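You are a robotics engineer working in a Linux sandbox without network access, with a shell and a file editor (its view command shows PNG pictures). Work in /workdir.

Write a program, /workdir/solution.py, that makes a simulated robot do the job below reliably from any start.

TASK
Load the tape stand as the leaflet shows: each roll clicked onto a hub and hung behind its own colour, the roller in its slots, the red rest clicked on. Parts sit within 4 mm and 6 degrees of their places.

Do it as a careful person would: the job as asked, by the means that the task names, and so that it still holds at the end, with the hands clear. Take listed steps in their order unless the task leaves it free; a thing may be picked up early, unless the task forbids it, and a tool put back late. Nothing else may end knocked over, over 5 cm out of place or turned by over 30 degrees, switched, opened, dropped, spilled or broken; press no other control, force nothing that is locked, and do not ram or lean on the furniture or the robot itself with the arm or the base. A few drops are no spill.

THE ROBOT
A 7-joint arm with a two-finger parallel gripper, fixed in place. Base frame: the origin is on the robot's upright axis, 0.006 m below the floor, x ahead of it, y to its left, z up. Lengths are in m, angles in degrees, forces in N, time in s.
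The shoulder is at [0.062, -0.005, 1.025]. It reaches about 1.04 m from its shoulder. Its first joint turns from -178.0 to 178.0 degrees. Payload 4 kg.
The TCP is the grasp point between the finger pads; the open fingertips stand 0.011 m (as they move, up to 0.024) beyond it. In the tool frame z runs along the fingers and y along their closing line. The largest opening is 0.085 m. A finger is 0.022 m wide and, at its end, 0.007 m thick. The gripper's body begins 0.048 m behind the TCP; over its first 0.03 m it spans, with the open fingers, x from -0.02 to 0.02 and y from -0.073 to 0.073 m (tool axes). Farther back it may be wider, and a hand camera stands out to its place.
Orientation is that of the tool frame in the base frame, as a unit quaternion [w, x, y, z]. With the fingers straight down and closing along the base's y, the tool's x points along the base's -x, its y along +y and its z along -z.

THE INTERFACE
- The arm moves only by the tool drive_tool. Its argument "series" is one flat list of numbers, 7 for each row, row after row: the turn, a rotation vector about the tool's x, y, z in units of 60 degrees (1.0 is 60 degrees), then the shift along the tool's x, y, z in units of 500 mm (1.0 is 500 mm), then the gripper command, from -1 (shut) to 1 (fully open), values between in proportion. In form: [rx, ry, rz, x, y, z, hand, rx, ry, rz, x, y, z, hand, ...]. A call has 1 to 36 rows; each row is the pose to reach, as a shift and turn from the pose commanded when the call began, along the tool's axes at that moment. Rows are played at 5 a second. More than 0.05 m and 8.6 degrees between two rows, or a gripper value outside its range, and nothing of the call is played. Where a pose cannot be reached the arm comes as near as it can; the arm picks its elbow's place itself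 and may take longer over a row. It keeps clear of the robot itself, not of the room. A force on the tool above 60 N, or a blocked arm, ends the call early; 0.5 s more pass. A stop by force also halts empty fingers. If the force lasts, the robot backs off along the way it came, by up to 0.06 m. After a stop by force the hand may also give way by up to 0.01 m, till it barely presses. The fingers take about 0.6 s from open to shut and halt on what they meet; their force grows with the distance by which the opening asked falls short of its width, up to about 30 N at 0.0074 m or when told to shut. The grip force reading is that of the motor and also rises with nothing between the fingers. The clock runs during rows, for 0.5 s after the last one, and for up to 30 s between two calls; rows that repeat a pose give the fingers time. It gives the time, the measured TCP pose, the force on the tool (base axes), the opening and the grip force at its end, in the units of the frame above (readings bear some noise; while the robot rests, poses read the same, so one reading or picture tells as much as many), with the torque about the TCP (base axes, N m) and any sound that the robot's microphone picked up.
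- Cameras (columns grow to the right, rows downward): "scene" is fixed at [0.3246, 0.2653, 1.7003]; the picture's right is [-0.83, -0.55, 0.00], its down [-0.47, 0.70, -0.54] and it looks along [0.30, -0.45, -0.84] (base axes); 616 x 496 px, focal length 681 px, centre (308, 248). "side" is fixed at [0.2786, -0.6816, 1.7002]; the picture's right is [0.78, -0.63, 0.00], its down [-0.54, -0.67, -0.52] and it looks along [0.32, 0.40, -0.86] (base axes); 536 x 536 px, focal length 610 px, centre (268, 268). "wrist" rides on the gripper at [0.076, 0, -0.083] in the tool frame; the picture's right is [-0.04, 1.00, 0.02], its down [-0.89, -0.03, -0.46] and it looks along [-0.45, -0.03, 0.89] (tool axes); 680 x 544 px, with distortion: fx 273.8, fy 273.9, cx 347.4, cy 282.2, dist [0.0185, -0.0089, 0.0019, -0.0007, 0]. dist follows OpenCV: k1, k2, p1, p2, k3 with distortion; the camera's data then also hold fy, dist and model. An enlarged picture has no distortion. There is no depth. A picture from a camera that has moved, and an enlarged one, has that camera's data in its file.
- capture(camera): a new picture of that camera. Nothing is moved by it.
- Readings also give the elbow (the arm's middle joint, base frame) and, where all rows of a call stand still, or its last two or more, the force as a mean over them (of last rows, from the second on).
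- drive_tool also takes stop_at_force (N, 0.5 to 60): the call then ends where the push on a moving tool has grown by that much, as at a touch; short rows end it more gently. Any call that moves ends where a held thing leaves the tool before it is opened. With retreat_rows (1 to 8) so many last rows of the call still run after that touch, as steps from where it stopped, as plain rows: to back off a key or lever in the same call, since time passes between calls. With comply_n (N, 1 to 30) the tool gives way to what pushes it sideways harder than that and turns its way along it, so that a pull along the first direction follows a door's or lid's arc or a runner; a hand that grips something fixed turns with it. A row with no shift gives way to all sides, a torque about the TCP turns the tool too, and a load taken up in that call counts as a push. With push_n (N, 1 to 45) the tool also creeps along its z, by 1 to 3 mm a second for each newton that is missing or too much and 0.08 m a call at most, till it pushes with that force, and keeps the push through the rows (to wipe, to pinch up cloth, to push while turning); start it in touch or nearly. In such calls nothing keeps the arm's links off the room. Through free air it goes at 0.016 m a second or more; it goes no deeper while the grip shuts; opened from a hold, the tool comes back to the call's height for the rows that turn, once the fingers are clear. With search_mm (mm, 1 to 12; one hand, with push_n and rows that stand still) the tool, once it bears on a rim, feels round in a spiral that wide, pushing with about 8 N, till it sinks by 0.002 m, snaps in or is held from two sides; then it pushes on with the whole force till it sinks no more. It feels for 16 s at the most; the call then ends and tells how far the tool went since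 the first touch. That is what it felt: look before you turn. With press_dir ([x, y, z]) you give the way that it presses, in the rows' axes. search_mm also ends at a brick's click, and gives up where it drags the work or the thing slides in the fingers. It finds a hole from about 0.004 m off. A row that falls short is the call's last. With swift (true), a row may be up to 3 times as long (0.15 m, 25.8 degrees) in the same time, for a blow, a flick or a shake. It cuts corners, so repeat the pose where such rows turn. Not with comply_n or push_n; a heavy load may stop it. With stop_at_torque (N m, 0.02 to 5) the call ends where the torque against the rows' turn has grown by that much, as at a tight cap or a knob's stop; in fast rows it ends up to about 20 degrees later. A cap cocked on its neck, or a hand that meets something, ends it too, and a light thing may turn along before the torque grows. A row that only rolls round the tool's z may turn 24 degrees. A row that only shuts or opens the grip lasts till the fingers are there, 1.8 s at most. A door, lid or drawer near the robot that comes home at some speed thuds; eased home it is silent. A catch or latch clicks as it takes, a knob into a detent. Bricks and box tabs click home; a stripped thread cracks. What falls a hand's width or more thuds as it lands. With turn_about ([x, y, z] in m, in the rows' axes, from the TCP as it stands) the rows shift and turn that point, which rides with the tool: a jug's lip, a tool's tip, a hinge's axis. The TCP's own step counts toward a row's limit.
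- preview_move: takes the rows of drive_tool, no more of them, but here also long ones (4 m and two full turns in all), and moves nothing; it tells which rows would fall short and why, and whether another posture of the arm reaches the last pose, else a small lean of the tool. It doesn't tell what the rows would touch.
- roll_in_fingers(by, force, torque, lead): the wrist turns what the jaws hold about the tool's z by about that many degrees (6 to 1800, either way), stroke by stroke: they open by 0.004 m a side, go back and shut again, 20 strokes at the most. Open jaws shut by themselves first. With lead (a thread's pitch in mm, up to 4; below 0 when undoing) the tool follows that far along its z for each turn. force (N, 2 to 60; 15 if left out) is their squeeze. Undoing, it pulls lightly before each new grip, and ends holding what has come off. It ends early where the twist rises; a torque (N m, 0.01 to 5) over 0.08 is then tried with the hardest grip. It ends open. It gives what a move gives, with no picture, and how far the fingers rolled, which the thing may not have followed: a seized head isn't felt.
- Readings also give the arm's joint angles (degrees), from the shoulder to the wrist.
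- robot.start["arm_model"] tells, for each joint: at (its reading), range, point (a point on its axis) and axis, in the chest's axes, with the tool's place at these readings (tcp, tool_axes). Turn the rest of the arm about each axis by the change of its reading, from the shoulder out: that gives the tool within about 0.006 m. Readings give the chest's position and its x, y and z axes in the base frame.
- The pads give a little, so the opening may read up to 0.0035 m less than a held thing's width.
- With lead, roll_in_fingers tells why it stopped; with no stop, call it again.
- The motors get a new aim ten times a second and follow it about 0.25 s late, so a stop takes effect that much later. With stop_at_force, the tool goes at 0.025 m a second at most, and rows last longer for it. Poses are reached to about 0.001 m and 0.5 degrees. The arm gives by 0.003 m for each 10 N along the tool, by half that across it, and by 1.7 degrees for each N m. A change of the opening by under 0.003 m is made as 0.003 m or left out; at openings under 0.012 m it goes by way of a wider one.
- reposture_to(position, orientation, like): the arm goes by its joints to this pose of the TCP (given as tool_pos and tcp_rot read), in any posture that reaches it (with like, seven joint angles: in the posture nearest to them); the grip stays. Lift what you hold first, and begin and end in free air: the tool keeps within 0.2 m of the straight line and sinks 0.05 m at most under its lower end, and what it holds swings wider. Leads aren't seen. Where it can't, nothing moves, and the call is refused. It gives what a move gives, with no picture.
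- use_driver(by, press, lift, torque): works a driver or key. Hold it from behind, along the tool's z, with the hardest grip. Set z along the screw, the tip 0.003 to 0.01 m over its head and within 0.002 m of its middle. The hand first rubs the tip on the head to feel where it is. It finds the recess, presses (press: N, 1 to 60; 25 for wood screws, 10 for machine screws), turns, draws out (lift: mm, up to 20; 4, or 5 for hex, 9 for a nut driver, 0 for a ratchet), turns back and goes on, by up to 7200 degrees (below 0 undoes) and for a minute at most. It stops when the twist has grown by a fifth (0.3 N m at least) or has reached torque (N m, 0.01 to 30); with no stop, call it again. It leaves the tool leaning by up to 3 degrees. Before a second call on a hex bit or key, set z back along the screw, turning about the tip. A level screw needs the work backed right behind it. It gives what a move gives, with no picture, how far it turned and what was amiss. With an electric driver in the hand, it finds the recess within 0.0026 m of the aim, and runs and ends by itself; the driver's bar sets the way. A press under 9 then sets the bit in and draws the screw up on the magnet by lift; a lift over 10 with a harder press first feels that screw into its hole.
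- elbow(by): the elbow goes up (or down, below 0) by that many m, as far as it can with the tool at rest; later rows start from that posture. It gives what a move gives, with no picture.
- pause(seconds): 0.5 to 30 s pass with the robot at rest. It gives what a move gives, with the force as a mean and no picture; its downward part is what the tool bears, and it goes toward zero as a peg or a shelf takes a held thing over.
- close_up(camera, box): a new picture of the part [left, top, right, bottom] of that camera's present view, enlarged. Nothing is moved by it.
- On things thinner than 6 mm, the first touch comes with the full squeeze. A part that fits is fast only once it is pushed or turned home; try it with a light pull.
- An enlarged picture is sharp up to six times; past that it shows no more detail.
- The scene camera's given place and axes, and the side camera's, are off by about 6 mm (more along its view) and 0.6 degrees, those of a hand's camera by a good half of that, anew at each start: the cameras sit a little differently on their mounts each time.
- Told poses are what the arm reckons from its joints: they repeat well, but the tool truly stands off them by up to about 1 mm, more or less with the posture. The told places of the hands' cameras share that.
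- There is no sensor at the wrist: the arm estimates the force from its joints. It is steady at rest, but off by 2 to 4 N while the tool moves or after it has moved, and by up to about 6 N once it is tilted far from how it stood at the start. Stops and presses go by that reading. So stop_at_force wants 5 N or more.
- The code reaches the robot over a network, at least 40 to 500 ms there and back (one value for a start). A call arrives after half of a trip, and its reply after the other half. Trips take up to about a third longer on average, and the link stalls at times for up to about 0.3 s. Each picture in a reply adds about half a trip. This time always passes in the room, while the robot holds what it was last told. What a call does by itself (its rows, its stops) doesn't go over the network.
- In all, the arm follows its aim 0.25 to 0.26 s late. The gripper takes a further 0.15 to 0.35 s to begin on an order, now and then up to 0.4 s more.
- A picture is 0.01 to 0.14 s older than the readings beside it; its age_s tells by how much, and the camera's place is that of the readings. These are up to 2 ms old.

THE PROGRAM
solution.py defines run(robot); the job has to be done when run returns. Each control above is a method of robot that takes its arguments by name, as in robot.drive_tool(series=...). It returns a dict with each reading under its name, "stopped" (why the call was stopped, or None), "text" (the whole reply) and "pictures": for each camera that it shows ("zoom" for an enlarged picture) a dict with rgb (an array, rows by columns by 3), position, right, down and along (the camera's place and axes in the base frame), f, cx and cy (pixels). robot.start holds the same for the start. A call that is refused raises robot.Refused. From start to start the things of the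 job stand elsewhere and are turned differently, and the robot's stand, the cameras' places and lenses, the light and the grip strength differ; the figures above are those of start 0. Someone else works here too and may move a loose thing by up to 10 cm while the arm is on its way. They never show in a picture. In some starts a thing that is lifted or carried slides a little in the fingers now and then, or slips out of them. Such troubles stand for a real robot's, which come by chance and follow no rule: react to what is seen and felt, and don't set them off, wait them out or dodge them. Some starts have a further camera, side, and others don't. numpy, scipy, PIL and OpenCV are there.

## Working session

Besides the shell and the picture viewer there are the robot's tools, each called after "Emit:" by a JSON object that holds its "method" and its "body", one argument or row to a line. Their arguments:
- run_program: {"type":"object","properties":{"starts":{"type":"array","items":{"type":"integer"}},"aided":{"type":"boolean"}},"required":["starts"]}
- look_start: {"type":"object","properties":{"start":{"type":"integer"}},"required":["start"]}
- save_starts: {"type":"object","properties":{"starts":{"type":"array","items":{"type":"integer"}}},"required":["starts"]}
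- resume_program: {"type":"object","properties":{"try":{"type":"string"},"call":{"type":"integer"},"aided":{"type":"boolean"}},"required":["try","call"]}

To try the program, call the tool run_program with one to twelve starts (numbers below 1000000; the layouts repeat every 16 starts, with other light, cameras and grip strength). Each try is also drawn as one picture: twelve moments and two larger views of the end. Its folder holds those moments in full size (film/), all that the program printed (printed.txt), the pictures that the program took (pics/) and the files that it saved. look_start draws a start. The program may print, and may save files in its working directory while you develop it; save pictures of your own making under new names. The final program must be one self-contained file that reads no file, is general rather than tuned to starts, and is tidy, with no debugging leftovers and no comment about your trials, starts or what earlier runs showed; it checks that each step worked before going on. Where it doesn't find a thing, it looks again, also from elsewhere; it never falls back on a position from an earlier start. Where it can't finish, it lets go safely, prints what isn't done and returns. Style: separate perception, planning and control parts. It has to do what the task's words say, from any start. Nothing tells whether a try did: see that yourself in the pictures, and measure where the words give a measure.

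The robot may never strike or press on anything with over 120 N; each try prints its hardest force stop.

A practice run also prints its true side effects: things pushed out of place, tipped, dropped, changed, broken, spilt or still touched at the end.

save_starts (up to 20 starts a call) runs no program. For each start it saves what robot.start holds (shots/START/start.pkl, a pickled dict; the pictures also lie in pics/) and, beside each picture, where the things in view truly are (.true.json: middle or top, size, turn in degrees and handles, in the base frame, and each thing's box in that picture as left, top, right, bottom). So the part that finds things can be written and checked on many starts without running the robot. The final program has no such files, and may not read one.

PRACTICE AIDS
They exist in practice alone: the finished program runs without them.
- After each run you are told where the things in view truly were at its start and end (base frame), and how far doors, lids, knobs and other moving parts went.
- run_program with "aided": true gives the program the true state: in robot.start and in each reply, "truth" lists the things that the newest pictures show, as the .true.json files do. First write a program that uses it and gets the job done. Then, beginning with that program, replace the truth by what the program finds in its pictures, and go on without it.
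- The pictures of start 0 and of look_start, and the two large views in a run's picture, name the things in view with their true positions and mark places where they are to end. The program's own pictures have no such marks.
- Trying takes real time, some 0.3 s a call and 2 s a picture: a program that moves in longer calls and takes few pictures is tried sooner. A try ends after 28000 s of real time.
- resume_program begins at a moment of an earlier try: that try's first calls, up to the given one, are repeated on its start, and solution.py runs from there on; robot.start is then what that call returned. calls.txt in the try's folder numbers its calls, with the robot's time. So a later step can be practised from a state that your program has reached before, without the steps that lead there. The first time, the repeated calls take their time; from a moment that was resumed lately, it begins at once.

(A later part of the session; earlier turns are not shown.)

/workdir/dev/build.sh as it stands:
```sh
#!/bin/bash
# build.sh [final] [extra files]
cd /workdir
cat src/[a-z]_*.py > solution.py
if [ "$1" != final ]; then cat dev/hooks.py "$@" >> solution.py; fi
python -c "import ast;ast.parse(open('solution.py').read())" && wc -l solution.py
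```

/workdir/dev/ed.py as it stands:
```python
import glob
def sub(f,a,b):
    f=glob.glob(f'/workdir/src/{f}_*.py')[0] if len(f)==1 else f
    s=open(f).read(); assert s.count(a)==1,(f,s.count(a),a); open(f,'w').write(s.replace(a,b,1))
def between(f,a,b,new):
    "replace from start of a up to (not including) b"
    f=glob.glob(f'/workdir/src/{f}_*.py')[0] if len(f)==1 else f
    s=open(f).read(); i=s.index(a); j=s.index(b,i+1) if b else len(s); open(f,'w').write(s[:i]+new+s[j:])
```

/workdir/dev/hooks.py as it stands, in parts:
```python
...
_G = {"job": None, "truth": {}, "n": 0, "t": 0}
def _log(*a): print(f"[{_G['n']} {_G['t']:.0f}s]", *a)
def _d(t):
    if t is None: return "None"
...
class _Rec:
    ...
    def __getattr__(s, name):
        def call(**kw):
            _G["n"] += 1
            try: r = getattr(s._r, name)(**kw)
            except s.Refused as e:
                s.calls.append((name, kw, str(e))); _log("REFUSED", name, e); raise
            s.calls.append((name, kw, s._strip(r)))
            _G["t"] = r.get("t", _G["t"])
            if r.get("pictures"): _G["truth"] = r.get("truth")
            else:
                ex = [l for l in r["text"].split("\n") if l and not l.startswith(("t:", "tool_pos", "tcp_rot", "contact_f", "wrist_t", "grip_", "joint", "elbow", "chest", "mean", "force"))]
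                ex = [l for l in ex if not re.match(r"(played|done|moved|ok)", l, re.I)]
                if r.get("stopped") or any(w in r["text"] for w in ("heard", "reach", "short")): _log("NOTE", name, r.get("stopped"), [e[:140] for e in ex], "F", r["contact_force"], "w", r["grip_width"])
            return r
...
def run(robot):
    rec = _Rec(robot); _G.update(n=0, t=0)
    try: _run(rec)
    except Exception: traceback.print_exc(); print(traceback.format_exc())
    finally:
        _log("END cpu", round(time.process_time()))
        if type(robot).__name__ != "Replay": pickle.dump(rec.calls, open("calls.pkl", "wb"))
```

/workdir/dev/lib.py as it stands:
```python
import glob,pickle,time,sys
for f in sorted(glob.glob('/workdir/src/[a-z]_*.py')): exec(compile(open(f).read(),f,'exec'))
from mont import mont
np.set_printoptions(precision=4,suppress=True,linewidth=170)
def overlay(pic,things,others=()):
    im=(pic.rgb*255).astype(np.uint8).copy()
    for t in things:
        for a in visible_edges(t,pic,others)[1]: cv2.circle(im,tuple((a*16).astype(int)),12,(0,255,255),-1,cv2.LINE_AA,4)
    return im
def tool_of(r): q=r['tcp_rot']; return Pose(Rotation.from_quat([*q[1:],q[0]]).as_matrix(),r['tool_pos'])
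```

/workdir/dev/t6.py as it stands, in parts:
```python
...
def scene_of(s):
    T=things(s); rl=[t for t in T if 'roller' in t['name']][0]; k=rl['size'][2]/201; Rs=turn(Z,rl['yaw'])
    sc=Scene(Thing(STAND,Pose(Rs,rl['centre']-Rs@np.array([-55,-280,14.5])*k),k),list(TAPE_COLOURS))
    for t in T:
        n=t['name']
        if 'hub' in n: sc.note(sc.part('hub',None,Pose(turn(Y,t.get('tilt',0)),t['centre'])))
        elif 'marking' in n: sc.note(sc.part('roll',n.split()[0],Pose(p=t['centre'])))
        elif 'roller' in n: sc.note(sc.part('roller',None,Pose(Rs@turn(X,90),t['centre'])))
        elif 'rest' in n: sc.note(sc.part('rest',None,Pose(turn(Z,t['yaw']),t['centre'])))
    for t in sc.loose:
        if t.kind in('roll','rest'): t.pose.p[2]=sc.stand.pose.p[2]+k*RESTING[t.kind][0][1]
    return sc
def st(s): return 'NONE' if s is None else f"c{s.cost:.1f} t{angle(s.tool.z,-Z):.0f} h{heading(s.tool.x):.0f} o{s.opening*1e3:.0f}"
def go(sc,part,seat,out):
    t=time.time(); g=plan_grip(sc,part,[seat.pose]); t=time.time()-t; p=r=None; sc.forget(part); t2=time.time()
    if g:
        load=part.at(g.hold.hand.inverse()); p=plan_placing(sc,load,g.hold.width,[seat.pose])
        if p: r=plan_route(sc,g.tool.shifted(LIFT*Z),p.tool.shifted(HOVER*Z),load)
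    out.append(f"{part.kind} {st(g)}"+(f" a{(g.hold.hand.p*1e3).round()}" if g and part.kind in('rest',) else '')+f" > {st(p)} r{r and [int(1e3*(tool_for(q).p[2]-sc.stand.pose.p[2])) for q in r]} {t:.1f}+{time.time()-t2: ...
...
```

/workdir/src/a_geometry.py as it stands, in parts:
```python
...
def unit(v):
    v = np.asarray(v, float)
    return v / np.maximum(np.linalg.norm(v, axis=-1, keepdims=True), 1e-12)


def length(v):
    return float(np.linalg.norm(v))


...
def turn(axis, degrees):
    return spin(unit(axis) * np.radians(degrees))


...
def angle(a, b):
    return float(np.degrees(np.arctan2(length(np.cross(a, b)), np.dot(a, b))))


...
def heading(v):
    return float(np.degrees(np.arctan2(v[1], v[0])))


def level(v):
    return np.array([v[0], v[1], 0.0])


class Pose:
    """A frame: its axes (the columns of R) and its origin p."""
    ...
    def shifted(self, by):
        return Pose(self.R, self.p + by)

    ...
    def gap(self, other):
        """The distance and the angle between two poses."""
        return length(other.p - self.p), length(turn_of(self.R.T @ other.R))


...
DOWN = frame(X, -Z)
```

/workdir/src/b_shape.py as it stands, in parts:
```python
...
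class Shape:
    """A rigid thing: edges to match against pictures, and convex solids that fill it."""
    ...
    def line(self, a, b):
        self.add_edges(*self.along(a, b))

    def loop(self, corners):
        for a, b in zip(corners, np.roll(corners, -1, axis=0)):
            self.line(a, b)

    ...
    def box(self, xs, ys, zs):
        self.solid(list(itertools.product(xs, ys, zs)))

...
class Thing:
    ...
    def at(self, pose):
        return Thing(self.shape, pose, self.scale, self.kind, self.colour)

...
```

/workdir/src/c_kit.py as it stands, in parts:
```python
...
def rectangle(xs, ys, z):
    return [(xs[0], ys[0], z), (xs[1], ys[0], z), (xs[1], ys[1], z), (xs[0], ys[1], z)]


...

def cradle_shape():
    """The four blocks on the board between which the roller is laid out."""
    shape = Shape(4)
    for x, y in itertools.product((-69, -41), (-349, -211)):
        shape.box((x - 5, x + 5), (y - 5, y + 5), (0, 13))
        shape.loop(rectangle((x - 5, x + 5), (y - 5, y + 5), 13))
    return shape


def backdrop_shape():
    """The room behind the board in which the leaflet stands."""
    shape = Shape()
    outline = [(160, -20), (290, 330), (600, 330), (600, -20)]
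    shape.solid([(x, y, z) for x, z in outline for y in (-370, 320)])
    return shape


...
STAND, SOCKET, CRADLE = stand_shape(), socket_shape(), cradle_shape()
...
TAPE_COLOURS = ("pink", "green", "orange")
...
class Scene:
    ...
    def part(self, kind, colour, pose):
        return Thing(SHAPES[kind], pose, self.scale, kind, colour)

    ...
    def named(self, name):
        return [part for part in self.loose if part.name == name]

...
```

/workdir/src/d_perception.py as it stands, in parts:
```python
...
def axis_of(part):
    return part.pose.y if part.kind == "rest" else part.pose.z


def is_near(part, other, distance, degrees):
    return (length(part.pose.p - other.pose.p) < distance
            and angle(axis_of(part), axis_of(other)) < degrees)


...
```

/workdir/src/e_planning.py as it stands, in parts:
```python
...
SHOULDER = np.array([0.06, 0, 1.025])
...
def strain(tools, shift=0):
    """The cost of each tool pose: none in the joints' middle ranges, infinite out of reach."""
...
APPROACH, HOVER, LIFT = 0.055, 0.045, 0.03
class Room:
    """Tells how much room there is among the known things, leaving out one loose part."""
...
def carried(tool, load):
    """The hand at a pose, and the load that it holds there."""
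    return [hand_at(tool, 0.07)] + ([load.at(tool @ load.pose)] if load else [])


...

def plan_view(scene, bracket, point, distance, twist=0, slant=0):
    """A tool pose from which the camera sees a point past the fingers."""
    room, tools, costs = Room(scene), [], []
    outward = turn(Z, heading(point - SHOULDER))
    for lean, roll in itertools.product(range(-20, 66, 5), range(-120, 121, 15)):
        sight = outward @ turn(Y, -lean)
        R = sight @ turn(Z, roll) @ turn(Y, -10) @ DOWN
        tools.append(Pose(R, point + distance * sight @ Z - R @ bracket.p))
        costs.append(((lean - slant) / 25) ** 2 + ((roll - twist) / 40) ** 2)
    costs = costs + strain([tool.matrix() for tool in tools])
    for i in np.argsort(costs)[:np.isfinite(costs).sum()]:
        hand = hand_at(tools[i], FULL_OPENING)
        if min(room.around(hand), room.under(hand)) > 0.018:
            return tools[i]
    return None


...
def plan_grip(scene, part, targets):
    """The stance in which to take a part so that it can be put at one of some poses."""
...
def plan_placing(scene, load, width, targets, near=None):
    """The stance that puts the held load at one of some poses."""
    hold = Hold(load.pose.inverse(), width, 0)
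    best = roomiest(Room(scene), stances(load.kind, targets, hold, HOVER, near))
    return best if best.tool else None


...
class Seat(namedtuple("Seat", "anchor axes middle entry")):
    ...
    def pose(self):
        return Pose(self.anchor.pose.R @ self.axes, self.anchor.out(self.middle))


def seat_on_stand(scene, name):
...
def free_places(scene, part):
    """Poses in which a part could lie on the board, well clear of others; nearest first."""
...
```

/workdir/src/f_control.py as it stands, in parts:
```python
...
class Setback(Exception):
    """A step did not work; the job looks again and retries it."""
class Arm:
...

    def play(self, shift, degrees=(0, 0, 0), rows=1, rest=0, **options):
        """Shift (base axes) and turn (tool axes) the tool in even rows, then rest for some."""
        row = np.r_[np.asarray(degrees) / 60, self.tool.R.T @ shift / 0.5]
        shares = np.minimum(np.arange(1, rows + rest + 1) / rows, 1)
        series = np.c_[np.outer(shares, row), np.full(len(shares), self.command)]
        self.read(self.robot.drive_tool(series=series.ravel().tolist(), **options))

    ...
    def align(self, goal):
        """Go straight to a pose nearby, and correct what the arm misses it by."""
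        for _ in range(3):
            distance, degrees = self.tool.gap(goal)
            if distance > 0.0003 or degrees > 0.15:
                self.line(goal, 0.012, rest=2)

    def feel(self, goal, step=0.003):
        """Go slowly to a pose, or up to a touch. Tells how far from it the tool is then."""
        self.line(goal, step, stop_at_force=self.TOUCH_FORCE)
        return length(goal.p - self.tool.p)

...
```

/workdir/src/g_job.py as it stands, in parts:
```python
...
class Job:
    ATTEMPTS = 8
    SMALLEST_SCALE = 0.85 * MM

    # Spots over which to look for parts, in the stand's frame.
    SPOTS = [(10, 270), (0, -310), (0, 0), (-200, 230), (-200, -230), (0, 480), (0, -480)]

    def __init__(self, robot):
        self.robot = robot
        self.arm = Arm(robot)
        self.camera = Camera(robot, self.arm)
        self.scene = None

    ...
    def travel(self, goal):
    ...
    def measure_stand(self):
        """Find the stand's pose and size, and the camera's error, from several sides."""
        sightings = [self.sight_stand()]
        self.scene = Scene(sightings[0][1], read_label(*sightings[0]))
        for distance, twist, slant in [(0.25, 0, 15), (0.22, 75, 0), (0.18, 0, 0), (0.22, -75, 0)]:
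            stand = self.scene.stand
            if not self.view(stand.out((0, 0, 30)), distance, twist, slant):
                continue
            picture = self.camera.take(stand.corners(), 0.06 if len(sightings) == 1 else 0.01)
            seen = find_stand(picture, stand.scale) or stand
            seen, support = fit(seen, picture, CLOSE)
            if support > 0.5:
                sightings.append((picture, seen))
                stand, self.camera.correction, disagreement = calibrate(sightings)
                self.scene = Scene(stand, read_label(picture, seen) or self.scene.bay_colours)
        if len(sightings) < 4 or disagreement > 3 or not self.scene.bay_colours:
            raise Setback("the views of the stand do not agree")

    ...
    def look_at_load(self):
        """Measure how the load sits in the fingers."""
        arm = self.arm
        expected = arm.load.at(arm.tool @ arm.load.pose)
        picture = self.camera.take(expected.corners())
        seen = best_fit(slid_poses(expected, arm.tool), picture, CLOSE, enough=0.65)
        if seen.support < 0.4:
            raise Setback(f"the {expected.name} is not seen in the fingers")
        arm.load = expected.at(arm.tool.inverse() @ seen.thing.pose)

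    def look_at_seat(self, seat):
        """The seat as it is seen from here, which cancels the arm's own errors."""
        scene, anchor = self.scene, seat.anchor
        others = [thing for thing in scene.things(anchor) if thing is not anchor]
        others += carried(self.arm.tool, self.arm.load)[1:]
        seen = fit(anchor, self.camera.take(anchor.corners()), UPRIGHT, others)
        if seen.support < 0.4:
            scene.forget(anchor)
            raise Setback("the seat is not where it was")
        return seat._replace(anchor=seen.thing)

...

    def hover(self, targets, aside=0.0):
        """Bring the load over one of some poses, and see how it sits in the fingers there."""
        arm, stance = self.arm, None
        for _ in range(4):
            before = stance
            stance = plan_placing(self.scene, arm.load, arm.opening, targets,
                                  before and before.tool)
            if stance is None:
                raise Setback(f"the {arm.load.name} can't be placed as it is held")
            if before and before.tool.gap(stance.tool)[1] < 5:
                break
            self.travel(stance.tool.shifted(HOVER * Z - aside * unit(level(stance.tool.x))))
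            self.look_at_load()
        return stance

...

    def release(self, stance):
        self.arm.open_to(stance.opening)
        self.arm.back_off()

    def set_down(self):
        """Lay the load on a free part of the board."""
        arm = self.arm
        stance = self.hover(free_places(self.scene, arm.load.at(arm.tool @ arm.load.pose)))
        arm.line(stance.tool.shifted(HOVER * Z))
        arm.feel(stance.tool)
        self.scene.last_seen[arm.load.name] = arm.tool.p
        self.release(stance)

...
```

View /tmp/a.png

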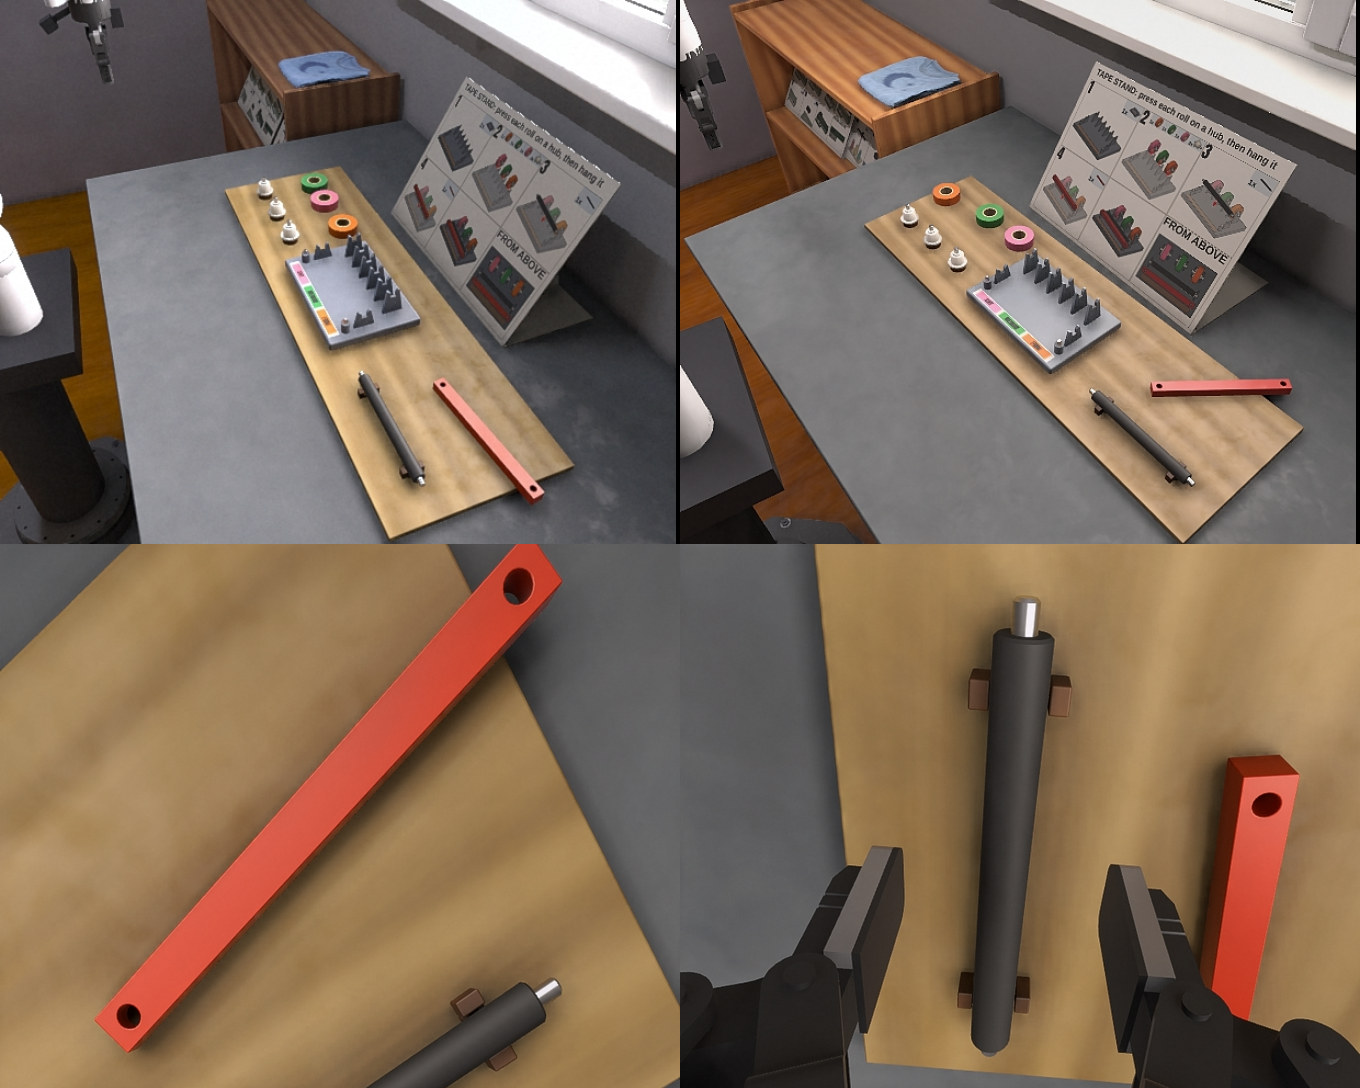

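```bash
cd /workdir/dev && sed -i "s/Pose(turn(Z,t\['yaw'\]),t\['centre'\])/Pose(turn(Z,t['yaw']-90),t['centre'])/" t6.py && python - <<'E'
from ed import *
between('c','def cradle_shape','def backdrop_shape','''def cradle_shape():
    """The two saddles on the board in which the roller is laid out."""
    shape = Shape(4)
    for y, (xs, top) in itertools.product((-350, -210), (((-70, -64), 14), ((-64, -46), 5),
                                                         ((-46, -40), 14))):
        shape.box(xs, (y - 6, y + 6), (0, top))
        shape.loop(rectangle(xs, (y - 6, y + 6), top))
    return shape


''')
between('e','def plan_view','    costs = costs + strain([tool','''def plan_view(scene, bracket, point, distance, twist=0, slant=0):
    """A tool pose from which the camera sees a point past the fingers. It is twisted and
    slanted about as asked, and leans toward the robot as far as the reach calls for."""
    room, tools, costs = Room(scene), [], []
    outward = turn(Z, heading(point - SHOULDER))
    for lean, roll in itertools.product(range(-30, 66, 5), range(-120, 121, 15)):
        sight = outward @ turn(Y, -lean) @ turn(Z, roll) @ turn(Y, -slant)
        R = sight @ turn(Y, -10) @ DOWN
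        tools.append(Pose(R, point + distance * sight @ Z - R @ bracket.p))
        costs.append((lean / 25) ** 2 + ((roll - twist) / 40) ** 2)
''')
sub('g','''        for distance, twist, slant in [(0.25, 0, 15), (0.22, 75, 0), (0.18, 0, 0), (0.22, -75, 0)]:
''','''        for distance, twist, slant in self.STAND_VIEWS:
''')
sub('g','''    # Spots over which''','''    # The distance, twist and slant of the views in which the stand is measured.
    STAND_VIEWS = [(0.25, 0, 15), (0.22, 75, 30), (0.18, 0, 0), (0.22, -75, 30)]

    # Spots over which''')
between('g','    def hover','    def release','''    def hover(self, targets, aside=0.0, near=None):
        """Bring the load over one of some poses, and see how it sits in the fingers there."""
        arm = self.arm
        for look in range(4):
            stance = plan_placing(self.scene, arm.load, arm.opening, targets, near)
            if stance is None:
                raise Setback(f"the {arm.load.name} can't be placed as it is held")
            if look and near.gap(stance.tool)[1] < 5:
                break
            near = stance.tool
            self.travel(near.shifted(HOVER * Z - aside * unit(level(near.x))))
            self.look_at_load()
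        return stance

    def insert(self, seat):
        """Lower the load into its seat. Gives the stance and the force before the touch."""
        arm, tool = self.arm, None
        for _ in range(5):
            self.hover([seat.pose], 0 if seat.anchor.shape is STAND else 0.03, tool)
            seen = self.look_at_seat(seat)
            stance = plan_placing(self.scene, arm.load, arm.opening, [seen.pose], arm.tool)
            if stance is None:
                break
            tool = stance.tool
            arm.line(tool.shifted(HOVER * Z))
            entry = tool.shifted((seat.entry * seat.anchor.scale + 0.004) * Z)
            if arm.feel(entry, 0.005) < 0.003:
                arm.align(entry)
                unloaded = arm.force
                arm.feel(tool, 0.002)
                self.look_at_load()
                if is_near(arm.held(), arm.load.at(seen.pose), 0.003, 4):
                    return stance, unloaded
            arm.line(tool.shifted(HOVER * Z), 0.008)
        raise Setback(f"the {arm.load.name} does not go into its seat")

''')
sub('g','expected = arm.load.at(arm.tool @ arm.load.pose)','expected = arm.held()')
sub('g','free_places(self.scene, arm.load.at(arm.tool @ arm.load.pose))','free_places(self.scene, arm.held())')
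sub('g','''        others += carried(self.arm.tool, self.arm.load)[1:]
''','''        others.append(self.arm.held())
''')
sub('f','''    def play(self''','''    def held(self):
        """The load where it is now."""
        return self.load.at(self.tool @ self.load.pose)

    def play(self''')
sub('d','''    return (length(part.pose.p - other.pose.p) < distance
            and angle(axis_of(part), axis_of(other)) < degrees)
''','''    askew = angle(axis_of(part), axis_of(other))
    if part.kind not in ("hub", "spool"):
        askew = min(askew, 180 - askew)
    return length(part.pose.p - other.pose.p) < distance and askew < degrees
''')
E
cat > t8.py <<'E'
from t6 import *
for s in range(16):
    sc=scene_of(s); sc.loose=sc.named('rest'); p=sc.loose[0]
    for n in list(TAPE_COLOURS)+['roller']: sc.placed[n]=sc.part('roller' if n=='roller' else 'spool',None if n=='roller' else n,seat_on_stand(sc,n).pose)
    out=[]; go(sc,p,seat_on_stand(sc,'rest'),out); print(s,out[0], '' if 'NONE' not in out[0] else st(plan_grip(sc,p,free_places(sc,p))))
E
python t8.py; ./build.sh
```

```text
0 rest c4.0 t40 h-87 o51 a[ 0.  8. 24.] > c1.8 t40 h-96 o30 r[90, 93, 108] 0.5+0.1s 
1 rest c0.8 t40 h-97 o32 a[ 0. 10. 23.] > c1.6 t40 h-99 o32 r[90, 105, 112] 0.5+0.1s 
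2 rest c0.4 t30 h-77 o32 a[ 0. 12. 21.] > c1.8 t30 h-86 o25 r[88, 100, 111] 0.5+0.1s 
3 rest c3.9 t30 h-101 o50 a[ 0.  9. 24.] > c1.6 t30 h-91 o30 r[91, 103, 108] 1.0+0.1s 
4 rest c5.8 t50 h-58 o72 a[ -0. -11.  18.] > c2.3 t50 h-92 o25 r[85, 109, 109] 0.3+0.1s 
5 rest c0.5 t40 h-51 o32 a[ 0. 10. 20.] > c1.8 t40 h-79 o25 r[87, 99, 110] 0.4+0.1s 
6 rest c0.2 t0 h61 o30 a[ 0. 18. 22.] > c1.4 t0 h-84 o30 r[88, 98, 108] 0.7+0.1s 
7 rest c0.3 t20 h-77 o32 a[ 0. 14. 21.] > c1.6 t20 h86 o25 r[108, 134, 111] 0.5+0.1s 
8 rest c1.7 t60 h-81 o33 a[ -0. -12.  15.] > c2.6 t60 h-88 o26 r[83, 92, 107] 0.4+0.2s 
9 rest c3.6 t40 h16 o51 a[ 0.  8. 23.] > c1.7 t40 h-97 o30 r[110, 158, 110] 0.5+0.1s 
10 rest c3.4 t30 h-81 o52 a[ 0. 11. 24.] > c1.7 t30 h-80 o31 r[91, 101, 111] 0.9+0.1s 
11 rest c5.6 t50 h-16 o71 a[ -0. -51.  18.] > c2.2 t50 h-99 o25 r[126, 227, 126] 0.3+0.1s 
12 rest c3.2 t50 h29 o40 a[ 0. 27. 18.] > c2.4 t50 h-85 o24 r[106, 155, 107] 0.5+0.1s 
13 rest c0.4 t30 h-98 o30 a[ 0. 10. 24.] > c1.7 t30 h-102 o30 r[91, 98, 109] 0.7+0.1s 
14 rest c3.8 t40 h12 o54 a[ -0. -10.  20.] > c1.8 t40 h-94 o25 r[107, 177, 111] 0.6+0.1s 
15 rest c0.3 t30 h-30 o32 a[ 0. 12. 21.] > c1.8 t30 h-82 o25 r[148, 148] 0.4+0.0s 
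1797 solution.py
```

```bash
cd /workdir/dev && python - <<'E'
from ed import *
sub('hooks.py','''def _log(*a): print(f"[{_G['n']} {_G['t']:.0f}s]", *a)
''','''_L = []
import builtins
def _log(*a): _L.append(" ".join(map(str, (f"[{_G['n']} {_G['t']:.0f}s]", *a))))
def print(*a): _log("PRINT", *a); builtins.print(*a)
''')
sub('hooks.py','''pickle.dump(rec.calls, open("calls.pkl", "wb"))''','''pickle.dump(rec.calls, open("calls.pkl", "wb")); open("log.txt", "w").write("\\n".join(_L) + "\\n")''')
sub('hooks.py','traceback.print_exc(); ','')
sub('hooks.py','''_log("NOTE", name, r.get("stopped"), [e[:140] for e in ex], "F"''','''_log("NOTE", name, [e[:70] for e in ex], "F"''')
E
./build.sh
```

```text
1800 solution.py
```

Emit:
{"method": "run_program", "body": {
  "starts": [0,3,4,8,11,12],
  "aided": true
}}

```text
start 0: the program ran to its end; ended at 419 s after 276 calls; force stops 0; side effects: tp rest is still touched; picture: runs/009_start0/film.png
truly, at the start (base frame, m): tape hub middle [0.644, -0.155, 0.728], turned -96.0 degrees; tape hub middle [0.652, -0.081, 0.728], turned -96.0 degrees; tape hub middle [0.661, -0.007, 0.728], turned -176.0 degrees; guide roller middle [0.59, -0.565, 0.719], turned -6.0 degrees; pink marking tape roll middle [0.734, -0.169, 0.714], turned -99.0 degrees; green marking tape roll middle [0.744, -0.091, 0.714], turned 141.0 degrees; orange marking tape roll middle [0.779, -0.01, 0.714], turned -100.0 degrees; red tape rest middle [0.646, -0.628, 0.713], turned 63.0 degrees
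truly, at the end (base frame, m): tape hub middle [0.698, -0.385, 0.755], turned -6.0 degrees; tape hub middle [0.703, -0.329, 0.755], turned -6.0 degrees; tape hub middle [0.709, -0.273, 0.755], turned 174.0 degrees; guide roller middle [0.655, -0.324, 0.743], turned -6.0 degrees; pink marking tape roll middle [0.709, -0.273, 0.755], turned -6.0 degrees; green marking tape roll middle [0.703, -0.329, 0.755], turned 174.0 degrees; orange marking tape roll middle [0.698, -0.385, 0.755], turned -6.0 degrees; red tape rest middle [0.745, -0.125, 0.753], turned 115.0 degrees; tape stand base middle [0.665, -0.325, 0.734], turned -96.0 degrees; tape stand parts board middle [0.679, -0.327, 0.706], turned -96.0 degrees; tape stand leaflet middle [0.924, -0.285, 0.811], turned -100.0 degrees
Trying again: the rest is not seen in the fingers.
Trying again: the rest is not seen in the fingers.
Trying again: the rest is not seen in the fingers.
Trying again: the rest is not seen in the fingers.
Trying again: the rest can't be placed as it is held.
Trying again: the rest can't be placed as it is held.
Trying again: the rest can't be placed as it is held.
Trying again: the rest can't be placed as it is held.
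Trying again: the rest can't be placed as it is held.
Trying again: the rest can't be placed as it is held.
Trying again: the rest can't be placed as it is held.
Trying again: the rest can't be placed as it is held.
Trying again: the rest can't be placed as it is held.
Trying again: the rest can't be placed as it is held.
Trying again: the rest can't be placed as it is held.
Trying again: the rest can't be placed as it is held.
Not done: rest.

start 3: the program ran to its end; ended at 305 s after 234 calls; force stops 0; side effects: none; picture: runs/009_start3/film.png
truly, at the start (base frame, m): tape hub middle [0.589, -0.037, 0.75], turned -113.0 degrees; tape hub middle [0.568, 0.067, 0.749], turned 42.0 degrees; tape hub middle [0.591, 0.111, 0.75], turned -91.0 degrees; guide roller middle [0.575, -0.447, 0.741], turned -1.0 degrees; pink marking tape roll middle [0.699, -0.062, 0.736], turned 101.0 degrees; green marking tape roll middle [0.68, 0.044, 0.736], turned 134.0 degrees; orange marking tape roll middle [0.688, 0.116, 0.736], turned -47.0 degrees; red tape rest middle [0.679, -0.478, 0.735], turned -131.0 degrees
truly, at the end (base frame, m): tape hub middle [0.664, -0.203, 0.777], turned -1.0 degrees; tape hub middle [0.556, 0.039, 0.74], turned -55.0 degrees; tape hub middle [0.665, -0.148, 0.777], turned 179.0 degrees; guide roller middle [0.575, -0.447, 0.741], turned -1.0 degrees; pink marking tape roll middle [0.665, -0.148, 0.777], turned -1.0 degrees; green marking tape roll middle [0.664, -0.203, 0.777], turned 179.0 degrees; orange marking tape roll middle [0.688, 0.116, 0.736], turned -47.0 degrees; red tape rest middle [0.679, -0.478, 0.735], turned -131.0 degrees; tape stand base middle [0.626, -0.204, 0.756], turned -91.0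 degrees; tape stand parts board middle [0.639, -0.204, 0.728], turned -91.0 degrees; tape stand leaflet middle [0.899, -0.306, 0.839], turned -93.0 degrees
Trying again: the hub is not where it was.
Trying again: the hub can't be taken to its seat as it lies.
Trying again: the hub can't be taken to its seat as it lies.
Trying again: the hub can't be taken to its seat as it lies.
Trying again: the hub can't be taken to its seat as it lies.
Trying again: the hub can't be taken to its seat as it lies.
Trying again: the hub can't be taken to its seat as it lies.
Trying again: the hub can't be taken to its seat as it lies.
Not done: orange, roller, rest.

start 4: the program ran to its end; ended at 465 s after 298 calls; force stops 0; side effects: none; picture: runs/009_start4/film.png
truly, at the start (base frame, m): tape hub middle [0.644, -0.114, 0.772], turned -92.0 degrees; tape hub middle [0.646, -0.027, 0.772], turned -92.0 degrees; tape hub middle [0.648, 0.061, 0.772], turned -91.0 degrees; guide roller middle [0.621, -0.597, 0.762], turned -2.0 degrees; pink marking tape roll middle [0.763, 0.046, 0.756], turned 119.0 degrees; green marking tape roll middle [0.749, -0.038, 0.756], turned -7.0 degrees; orange marking tape roll middle [0.76, -0.11, 0.756], turned 128.0 degrees; red tape rest middle [0.742, -0.668, 0.754], turned -103.0 degrees
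truly, at the end (base frame, m): tape hub middle [0.727, -0.377, 0.804], turned -2.0 degrees; tape hub middle [0.729, -0.311, 0.804], turned -2.0 degrees; tape hub middle [0.731, -0.245, 0.804], turned -2.0 degrees; guide roller middle [0.671, -0.31, 0.789], turned 179.0 degrees; pink marking tape roll middle [0.731, -0.245, 0.804], turned 178.0 degrees; green marking tape roll middle [0.729, -0.311, 0.804], turned -1.0 degrees; orange marking tape roll middle [0.727, -0.377, 0.804], turned 178.0 degrees; red tape rest middle [0.639, -0.309, 0.794], turned -92.0 degrees; tape stand base middle [0.685, -0.311, 0.78], turned -92.0 degrees; tape stand parts board middle [0.7, -0.311, 0.747], turned -92.0 degrees; tape stand leaflet middle [0.975, -0.231, 0.863], turned -90.0 degrees
Trying again: the roller slipped out of the fingers.
The tape stand is loaded.

start 8: the program ran to its end; ended at 523 s after 278 calls; force stops 0; side effects: none; picture: runs/009_start8/film.png
truly, at the start (base frame, m): tape hub middle [0.61, -0.077, 0.876], turned -88.0 degrees; tape hub middle [0.608, 0.012, 0.876], turned -88.0 degrees; tape hub middle [0.605, 0.101, 0.876], turned -175.0 degrees; guide roller middle [0.613, -0.569, 0.865], turned 2.0 degrees; pink marking tape roll middle [0.718, 0.022, 0.86], turned -125.0 degrees; green marking tape roll middle [0.72, 0.098, 0.86], turned -116.0 degrees; orange marking tape roll middle [0.723, -0.08, 0.86], turned -74.0 degrees; red tape rest middle [0.733, -0.629, 0.858], turned 99.0 degrees
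truly, at the end (base frame, m): tape hub middle [0.71, -0.34, 0.908], turned -178.0 degrees; tape hub middle [0.708, -0.272, 0.908], turned 2.0 degrees; tape hub middle [0.706, -0.207, 0.908], turned -179.0 degrees; guide roller middle [0.648, -0.274, 0.894], turned 1.0 degrees; pink marking tape roll middle [0.706, -0.207, 0.908], turned -179.0 degrees; green marking tape roll middle [0.708, -0.272, 0.908], turned -178.0 degrees; orange marking tape roll middle [0.71, -0.34, 0.908], turned 2.0 degrees; red tape rest middle [0.615, -0.276, 0.898], turned 92.0 degrees; tape stand base middle [0.662, -0.274, 0.884], turned -88.0 degrees; tape stand parts board middle [0.678, -0.274, 0.85], turned -88.0 degrees; tape stand leaflet middle [0.948, -0.258, 0.981], turned -88.0 degrees
The tape stand is loaded.

start 11: the program ran to its end; ended at 463 s after 298 calls; force stops 0; side effects: none; picture: runs/009_start11/film.png
truly, at the start (base frame, m): tape hub middle [0.596, -0.158, 0.856], turned -52.0 degrees; tape hub middle [0.609, -0.074, 0.856], turned -99.0 degrees; tape hub middle [0.622, 0.011, 0.856], turned -120.0 degrees; guide roller middle [0.511, -0.622, 0.846], turned -9.0 degrees; pink marking tape roll middle [0.748, -0.019, 0.841], turned -77.0 degrees; green marking tape roll middle [0.709, -0.106, 0.841], turned 92.0 degrees; orange marking tape roll middle [0.706, -0.198, 0.841], turned -35.0 degrees; red tape rest middle [0.584, -0.714, 0.84], turned 29.0 degrees
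truly, at the end (base frame, m): tape hub middle [0.642, -0.423, 0.888], turned -9.0 degrees; tape hub middle [0.653, -0.36, 0.888], turned -9.0 degrees; tape hub middle [0.663, -0.296, 0.888], turned 171.0 degrees; guide roller middle [0.597, -0.351, 0.874], turned -9.0 degrees; pink marking tape roll middle [0.663, -0.296, 0.888], turned -9.0 degrees; green marking tape roll middle [0.653, -0.36, 0.888], turned 171.0 degrees; orange marking tape roll middle [0.642, -0.423, 0.888], turned -9.0 degrees; red tape rest middle [0.565, -0.346, 0.878], turned -99.0 degrees; tape stand base middle [0.61, -0.353, 0.864], turned -99.0 degrees; tape stand parts board middle [0.625, -0.355, 0.832], turned -99.0 degrees
The tape stand is loaded.

start 12: the program ran to its end; ended at 529 s after 352 calls; force stops 0; side effects: none; picture: runs/009_start12/film.png
truly, at the start (base frame, m): tape hub middle [0.653, 0.067, 0.844], turned 18.0 degrees; tape hub middle [0.614, 0.17, 0.847], turned -85.0 degrees; tape hub middle [0.607, 0.251, 0.847], turned -85.0 degrees; guide roller middle [0.652, -0.362, 0.838], turned 5.0 degrees; pink marking tape roll middle [0.733, 0.269, 0.833], turned -19.0 degrees; green marking tape roll middle [0.746, 0.115, 0.833], turned -160.0 degrees; orange marking tape roll middle [0.716, 0.202, 0.833], turned -172.0 degrees; red tape rest middle [0.773, -0.408, 0.831], turned 44.0 degrees
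truly, at the end (base frame, m): tape hub middle [0.727, -0.147, 0.877], turned 5.0 degrees; tape hub middle [0.722, -0.085, 0.877], turned 5.0 degrees; tape hub middle [0.716, -0.025, 0.877], turned -175.0 degrees; guide roller middle [0.668, -0.091, 0.864], turned 5.0 degrees; pink marking tape roll middle [0.716, -0.025, 0.877], turned 5.0 degrees; green marking tape roll middle [0.722, -0.085, 0.877], turned -175.0 degrees; orange marking tape roll middle [0.727, -0.147, 0.877], turned -175.0 degrees; red tape rest middle [0.638, -0.093, 0.868], turned -85.0 degrees; tape stand base middle [0.681, -0.09, 0.855], turned -85.0 degrees; tape stand parts board middle [0.695, -0.088, 0.824], turned -85.0 degrees; tape stand leaflet middle [0.96, -0.149, 0.955], turned -86.0 degrees
Trying again: the hub does not stand in its socket.
The tape stand is loaded.
```

```bash
cd /workdir; sed -n '/STEP rest/,$p' runs/009_start0/log.txt | head -16 | cut -c1-200; echo; sed -n '/STEP orange/,$p' runs/009_start3/log.txt | head -14 | cut -c1-200; echo;  sed -n '/STEP roller/,$p' runs/009_start4/log.txt | cut -c1-200; echo; sed -n '/STEP orange/,/STEP roller/p' runs/009_start12/log.txt | head -24| cut -c1-200; grep -h "calib 5" runs/009*/log.txt
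```

```text
[248 373s] === STEP rest
[248 373s] plan_grip cost 4.0 tilt 40 camhd -87 hold [ 0.   7.6 23.6] open 51 q [-37.  83.  -0.  25.  39.  50. -69.] cpu 0.5
[255 388s] identify OK 1 sup 0.95 rest/ [  14.6 -301.4   10.3] tilt 90.0 hd -110.3 up 0.0 ERR [1.2 1.4 4. ] Ttilt 0 cpu 0.2
[259 395s] feel [-0.5 -0.8 -0.8] 0.08deg F [-2.3 -1.7  0.5]
[260 396s] closed 17.2 F [-2.6 -1.7  3. ]
[261 398s] plan_placing cost 2.0 tilt 40 camhd -96 hold [ 0.   7.6 23.6] open 31 q [ -13.   62.   -0.   71.   51.   55. -117.] cpu 0.0
[266 404s] PRINT Trying again: the rest is not seen in the fingers.
[266 404s] plan_placing cost 0.5 tilt 40 camhd -51 hold [ 0.   7.6 23.6] open 31 q [   3.   62.    0.   81.   72.   33. -116.] cpu 0.0
[270 411s] PRINT Trying again: the rest is not seen in the fingers.
[270 411s] plan_placing cost 0.5 tilt 40 camhd -51 hold [ 0.   7.6 23.6] open 31 q [   3.   62.    0.   81.   72.   33. -116.] cpu 0.0
[272 414s] PRINT Trying again: the rest is not seen in the fingers.
[272 414s] plan_placing cost 0.5 tilt 40 camhd -51 hold [ 0.   7.6 23.6] open 31 q [   3.   62.    0.   81.   72.   33. -116.] cpu 0.0
[274 416s] PRINT Trying again: the rest is not seen in the fingers.
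[274 416s] plan_placing cost 0.5 tilt 40 camhd -51 hold [ 0.   7.6 23.6] open 31 q [   3.   62.    0.   81.   72.   33. -116.] cpu 0.0
[276 419s] load sup 0.40 slid [15.8  0.3 -6.2] 34.4deg rest/ [ 58.2 202.3  66.7] tilt 122.9 hd -56.5 up 33.3 ERR [ 1.2 -5.8 20.5] Ttilt 3 w 16.8 cpu 1.4
[276 419s] plan_placing None

[154 233s] === STEP orange
[154 233s] plan_grip cost 0.0 tilt 0 camhd -0 hold [ 0.   0.  18.1] open 36 q [ 7. 46.  0. 92. -0. 41. -7.] cpu 0.1
[160 240s] identify no 1 sup 0.06 hub/ [-65.7 266.2  25.5] tilt 36.8 hd -49.9 ERR [ 8.5 24.3 14.2] Ttilt 108 cpu 0.2
[160 240s] PRINT Trying again: the hub is not where it was.
[160 240s] === STEP orange
[165 244s] identify OK 5 sup 0.92 roll/orange [ 56.5 319.8   9.5] tilt 0.0 hd -6.8 ERR [-0.6 -0.8  2.2] Ttilt 0 cpu 0.2
[166 244s] identify no 6 sup 0.13 hub/ [  9.9 -59.6  28.7] tilt 117.6 hd -140.1 ERR [-28.6 -60.6 -19.6] Ttilt 90 cpu 0.6
[167 244s] identify OK 5 sup 0.80 hub/ [-72.5 241.7  15.9] tilt 107.6 hd 68.0 ERR [ 1.3 -0.1  4.6] Ttilt 108 cpu 0.6
[168 244s] identify no 6 sup 0.23 hub/ [54.3 95.1 34.1] tilt 24.0 hd -56.4 ERR [ 17.   38.6 -14.2] Ttilt 90 cpu 0.7
[169 244s] identify no 5 sup 0.23 hub/ [ 55.3 317.3  18.1] tilt 8.5 hd 73.8 ERR [130.2  73.7   6.8] Ttilt 108 cpu 0.6
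[170 244s] identify no 5 sup 0.02 hub/ [ -38.3 -115.5   13.6] tilt 109.2 hd 44.1 ERR [ -77.6 -115.7  -34.7] Ttilt 90 cpu 0.4
[171 244s] identify no 5 sup 0.18 hub/ [ 13.2 105.   55. ] tilt 40.6 hd -135.5 ERR [-23.9  49.    6.7] Ttilt 90 cpu 0.6
[172 244s] identify no 1 sup 0.39 roller/ [-69.5  10.4   8.3] tilt 91.3 hd 88.2 ERR [-18.  254.6  -4. ] Ttilt 90 cpu 0.1
[172 244s] surveyed ['orange', 'hub'] cpu 6.6

[208 319s] === STEP roller
[213 325s] identify OK 1 sup 0.82 roller/ [ -56.9 -288.    15.2] tilt 90.0 hd 90.0 ERR [-0.4 -0.6  0.9] Ttilt 90 cpu 0.2
[214 325s] identify OK 2 sup 0.93 rest/ [  66.1 -355.8    7.3] tilt 90.0 hd -102.2 up 0.0 ERR [-0.3 -0.7  1. ] Ttilt 0 cpu 0.2
[214 325s] surveyed ['roller', 'rest'] cpu 3.1
[214 325s] plan_grip cost 0.4 tilt 18 camhd 86 hold [ 18.5   0.  -43.7] open 32 q [-46.  69.  -0.  39.  -4.  54. 135.] cpu 0.6
[219 340s] identify OK 1 sup 0.84 roller/ [ -57.3 -288.    14.9] tilt 90.0 hd 90.0 ERR [-0.8 -0.6  0.6] Ttilt 90 cpu 0.2
[224 347s] feel [ 0.4 -0.7 -1. ] 0.15deg F [ 0.5 -0.3 -0.6]
[225 348s] closed 18.5 F [ 0.6 -0.3  0.1]
[226 350s] NOTE drive_tool ['stopped in row 7: the held thing left the tool; the commanded pose is '] F [0.1, 0.1, 0.1] w 0.0
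[226 350s] PRINT Trying again: the roller slipped out of the fingers.
[226 350s] === STEP roller
[233 362s] identify OK 1 sup 0.85 roller/ [ -56.1 -283.9   14.4] tilt 90.0 hd 90.0 ERR [-0.5 -0.5  0.1] Ttilt 90 cpu 0.2
[234 362s] identify OK 2 sup 0.94 rest/ [  66.2 -356.1    7.3] tilt 90.0 hd -102.2 up 0.0 ERR [-0.2 -1.   0.9] Ttilt 0 cpu 0.2
[234 362s] surveyed ['roller', 'rest'] cpu 3.2
[234 362s] plan_grip cost 0.4 tilt 18 camhd 86 hold [ 18.5   0.  -43.7] open 32 q [-46.  69.  -0.  40.  -4.  53. 135.] cpu 0.6
[239 377s] identify OK 1 sup 0.85 roller/ [ -56.4 -283.6   15.1] tilt 90.0 hd 90.0 ERR [-0.8 -0.2  0.7] Ttilt 90 cpu 0.2
[244 384s] feel [-0.4 -1.   0.2] 0.52deg F [-0.4  0.3 -0.1]
[245 386s] closed 18.5 F [1.1 0.5 0.1]
[246 387s] plan_placing cost 0.4 tilt 18 camhd 86 hold [ 18.5   0.  -43.7] open 32 q [-22.  50.  -0.  78.   8.  35. 103.] cpu 0.0
[251 394s] load sup 0.84 slid [0.7 0.3 0.2] 0.3deg roller/ [-13.1   0.8  86.9] tilt 90.2 hd -90.0 ERR [ 0.1 -0.1  1.5] Ttilt 90 w 18.5 cpu 0.0
[252 394s] seat sup 0.89 [0.3 0.3 0.3] [-0.   0.2 -0.1]
[254 397s] feel [-0.   0.7 -0.4] 0.06deg F [ 0.1  1.2 -2.3]
[258 403s] feel [-0.4  0.2  0.7] 0.36deg F [ 0.5  1.6 -1.2]
[259 403s] load sup 0.72 slid [-0.3 -0.6 -0.2] 0.2deg roller/ [-14.4   0.2  43.6] tilt 89.5 hd -90.0 ERR [-0.2 -0.6  1.3] Ttilt 91 w 18.5 cpu 0.0
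[262 406s] seated True sup 0.78 [-0.4  0.2  0.2] roller/ [-14.2   0.2  42.6] tilt 90.2 hd -90.0 ERR [-0.  -0.6  1.2] Ttilt 90
[262 406s] === STEP rest
[262 406s] plan_grip cost 5.8 tilt 50 camhd -59 hold [ -0.  -11.2  18. ] open 72 q [-39.  84.  -0.  23.  33.  28. -42.] cpu 0.3
[268 420s] identify OK 1 sup 0.96 rest/ [  65.5 -356.7    7.4] tilt 90.0 hd -101.8 up 0.0 ERR [-0.9 -1.6  1.1] Ttilt 0 cpu 0.2
[272 426s] feel [-0.6 -0.1 -0.7] 0.45deg F [-0.3  1.9 -2.6]
[273 428s] closed 18.8 F [ 1.2  1.2 -1. ]
[274 430s] plan_placing cost 2.3 tilt 50 camhd -92 hold [ -0.  -11.2  18. ] open 26 q [  -6.   60.   -0.   75.   62.   60. -126.] cpu 0.0
[279 438s] load sup 0.92 slid [5.9 0.2 3.2] 0.6deg rest/ [-47.6  -5.9  94.6] tilt 90.5 hd -89.7 up 0.5 ERR [-0.6 -0.9  2.2] Ttilt 1 w 18.5 cpu 0.0
[280 438s] seat sup 0.86 [ 0.1 -0.   0.3] [-0.1  0.1  0. ]
[282 441s] feel [0.8 0.8 0.3] 0.47deg F [-1.6  0.4 -0.6]
[286 447s] feel [ 0.3 -0.2  2.5] 0.64deg F [-0.8  1.5  4.3]
[287 447s] load sup 0.92 slid [-0.1 -0.4 -0.4] 0.1deg rest/ [-45.8   0.3  49.4] tilt 90.4 hd -90.0 up 0.5 ERR [ 0.4 -0.7  2. ] Ttilt 0 w 18.5 cpu 0.0
[291 451s] NOTE drive_tool ['heard: snap'] F [-5.7, 2.6, 17.0] w 0.0185
[292 452s] press True (-0.1:-2,2,8) (-0.4:-5,2,13) (-0.6:-4,2,15) (-1.4:-6,3,17) (-1.4:-3,2,5)
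[295 456s] seated True sup 0.95 [ 0.1 -0.2  1.5] rest/ [-46.6  -0.2  48. ] tilt 89.5 hd 90.0 up 0.6 ERR [-0.4 -1.2  1.7] Ttilt 0
[298 465s] PRINT The tape stand is loaded.
[298 465s] END cpu 32

[157 240s] === STEP orange
[157 240s] plan_grip cost 0.2 tilt 17 camhd -23 hold [-5.5  0.  19.5] open 38 q [ -0.  59.  -0.  46. -12.  87. -22.] cpu 0.0
[163 249s] identify OK 1 sup 0.90 hub/ [-12.8 156.9  20.4] tilt 35.9 hd -37.9 ERR [ 0.9 -0.9  1.2] Ttilt 36 cpu 0.2
[168 257s] feel [-0.1  0.2 -0.8] 0.49deg F [-0.5  2.2 -1.9]
[169 258s] closed 23.7 F [-0.1  3.3 -1.4]
[170 260s] plan_placing cost 0.6 tilt 20 camhd -10 hold [-5.5  0.  19.5] open 38 q [ 31.  39.   0.  89.  21.  39. -56.] cpu 0.0
[174 266s] load sup 0.90 slid [0.4 0.5 0.9] 0.4deg hub/ [-71.  350.4  66.8] tilt 0.6 hd 137.4 ERR [-0.5 -0.5  1.6] Ttilt 0 w 23.7 cpu 0.1
[175 266s] seat sup 0.85 [-0.8  2.5  0.9] [-0. -0. -0.]
[177 269s] feel [-1.   0.1 -0.1] 0.21deg F [ 1.9  1.2 -1.7]
[181 275s] feel [-0.   0.6  0.1] 0.31deg F [ 1.2 -1.4 -2.7]
[182 275s] load sup 0.89 slid [ 0.1 -0.2 -0.2] 0.2deg hub/ [-43.4 346.3  24.4] tilt 0.3 hd 4.9 ERR [-0.6 -0.   2.2] Ttilt 0 w 23.7 cpu 0.1
[185 278s] seated False sup 0.92 [-0.7  3.2  1.6] hub/ [-43.3 346.2  24.7] tilt 0.2 hd 166.7 ERR [-0.6 -0.1  2.5] Ttilt 0
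[185 278s] PRINT Trying again: the hub does not stand in its socket.
[185 278s] === STEP orange
[190 285s] identify OK 5 sup 0.72 roll/orange [ 61.5 287.1   8.5] tilt 6.3 hd -151.5 ERR [0.1 0.5 0.2] Ttilt 0 cpu 0.5
[191 285s] identify OK 5 sup 0.82 hub/ [-43.1 345.4  26. ] tilt 0.0 hd -121.5 ERR [-0.3 -0.9  3.8] Ttilt 0 cpu 0.3
[192 285s] identify no 6 sup 0.25 hub/ [ 59.2 107.4  41.8] tilt 32.1 hd -48.5 ERR [ 14.   47.3 -10.4] Ttilt 90 cpu 0.7
[193 285s] identify no 6 sup 0.14 hub/ [ 19.3 -43.9  45.8] tilt 116.4 hd 43.1 ERR [-17.1 -46.   -6.5] Ttilt 90 cpu 0.6
[194 285s] identify no 5 sup 0.40 hub/ [ 58.8 285.8  19.9] tilt 1.4 hd -34.8 ERR [106.6 -51.1  -2.3] Ttilt 0 cpu 0.6
[195 285s] identify no 5 sup 0.13 hub/ [-39.9  74.3  40.1] tilt 30.2 hd -68.5 ERR [-81.7   5.5 -12.1] Ttilt 90 cpu 0.6
[196 285s] identify no 6 sup 0.09 hub/ [-31.2 285.9  15.5] tilt 30.8 hd -150.0 ERR [ 16.9 -59.   -6.7] Ttilt 0 cpu 0.7
[197 285s] identify no 1 sup 0.45 roller/ [150.2  30.8   5.2] tilt 89.2 hd 90.4 ERR [175.5 317.2  -8. ] Ttilt 90 cpu 0.2
[198 285s] identify no 1 sup 0.00 roller/ [-75.2 -11.1   7.7] tilt 90.4 hd 90.3 ERR [-45.2 255.1  -5.5] Ttilt 90 cpu 0.1
[198 285s] surveyed ['orange', 'hub'] cpu 7.3
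[20 42s] calib 5 sup 0.85 [ 666.  -325.4  706.8] scale 0.8705 [-1.6 -1.6  8.2] [-0.1  0.2 -0.1] worst 0.26
[21 42s] calib 5 sup 0.89 [ 610.4 -352.9  832.3] scale 0.9935 [-1.2  0.5  1.8] [ 0.5 -0.1  0.4] worst 0.21
[20 40s] calib 5 sup 0.88 [680.7 -89.  824.8] scale 0.9526 [ 1.1  3.7 -0.6] [ 0.4 -0.1 -0. ] worst 0.38
[20 43s] calib 5 sup 0.85 [ 626.4 -203.8  728.7] scale 0.8639 [ 0.3 -3.   2.2] [ 0.3 -0.2 -0. ] worst 0.31
[21 42s] calib 5 sup 0.81 [ 685.2 -311.2  747.7] scale 1.0185 [ 1.3 -0.2  7.2] [0.1 0.1 0. ] worst 0.35
[20 47s] calib 5 sup 0.86 [ 663.2 -273.5  851.5] scale 1.0356 [-0.3  4.   4.7] [ 0.2 -0.4  0. ] worst 1.26
```

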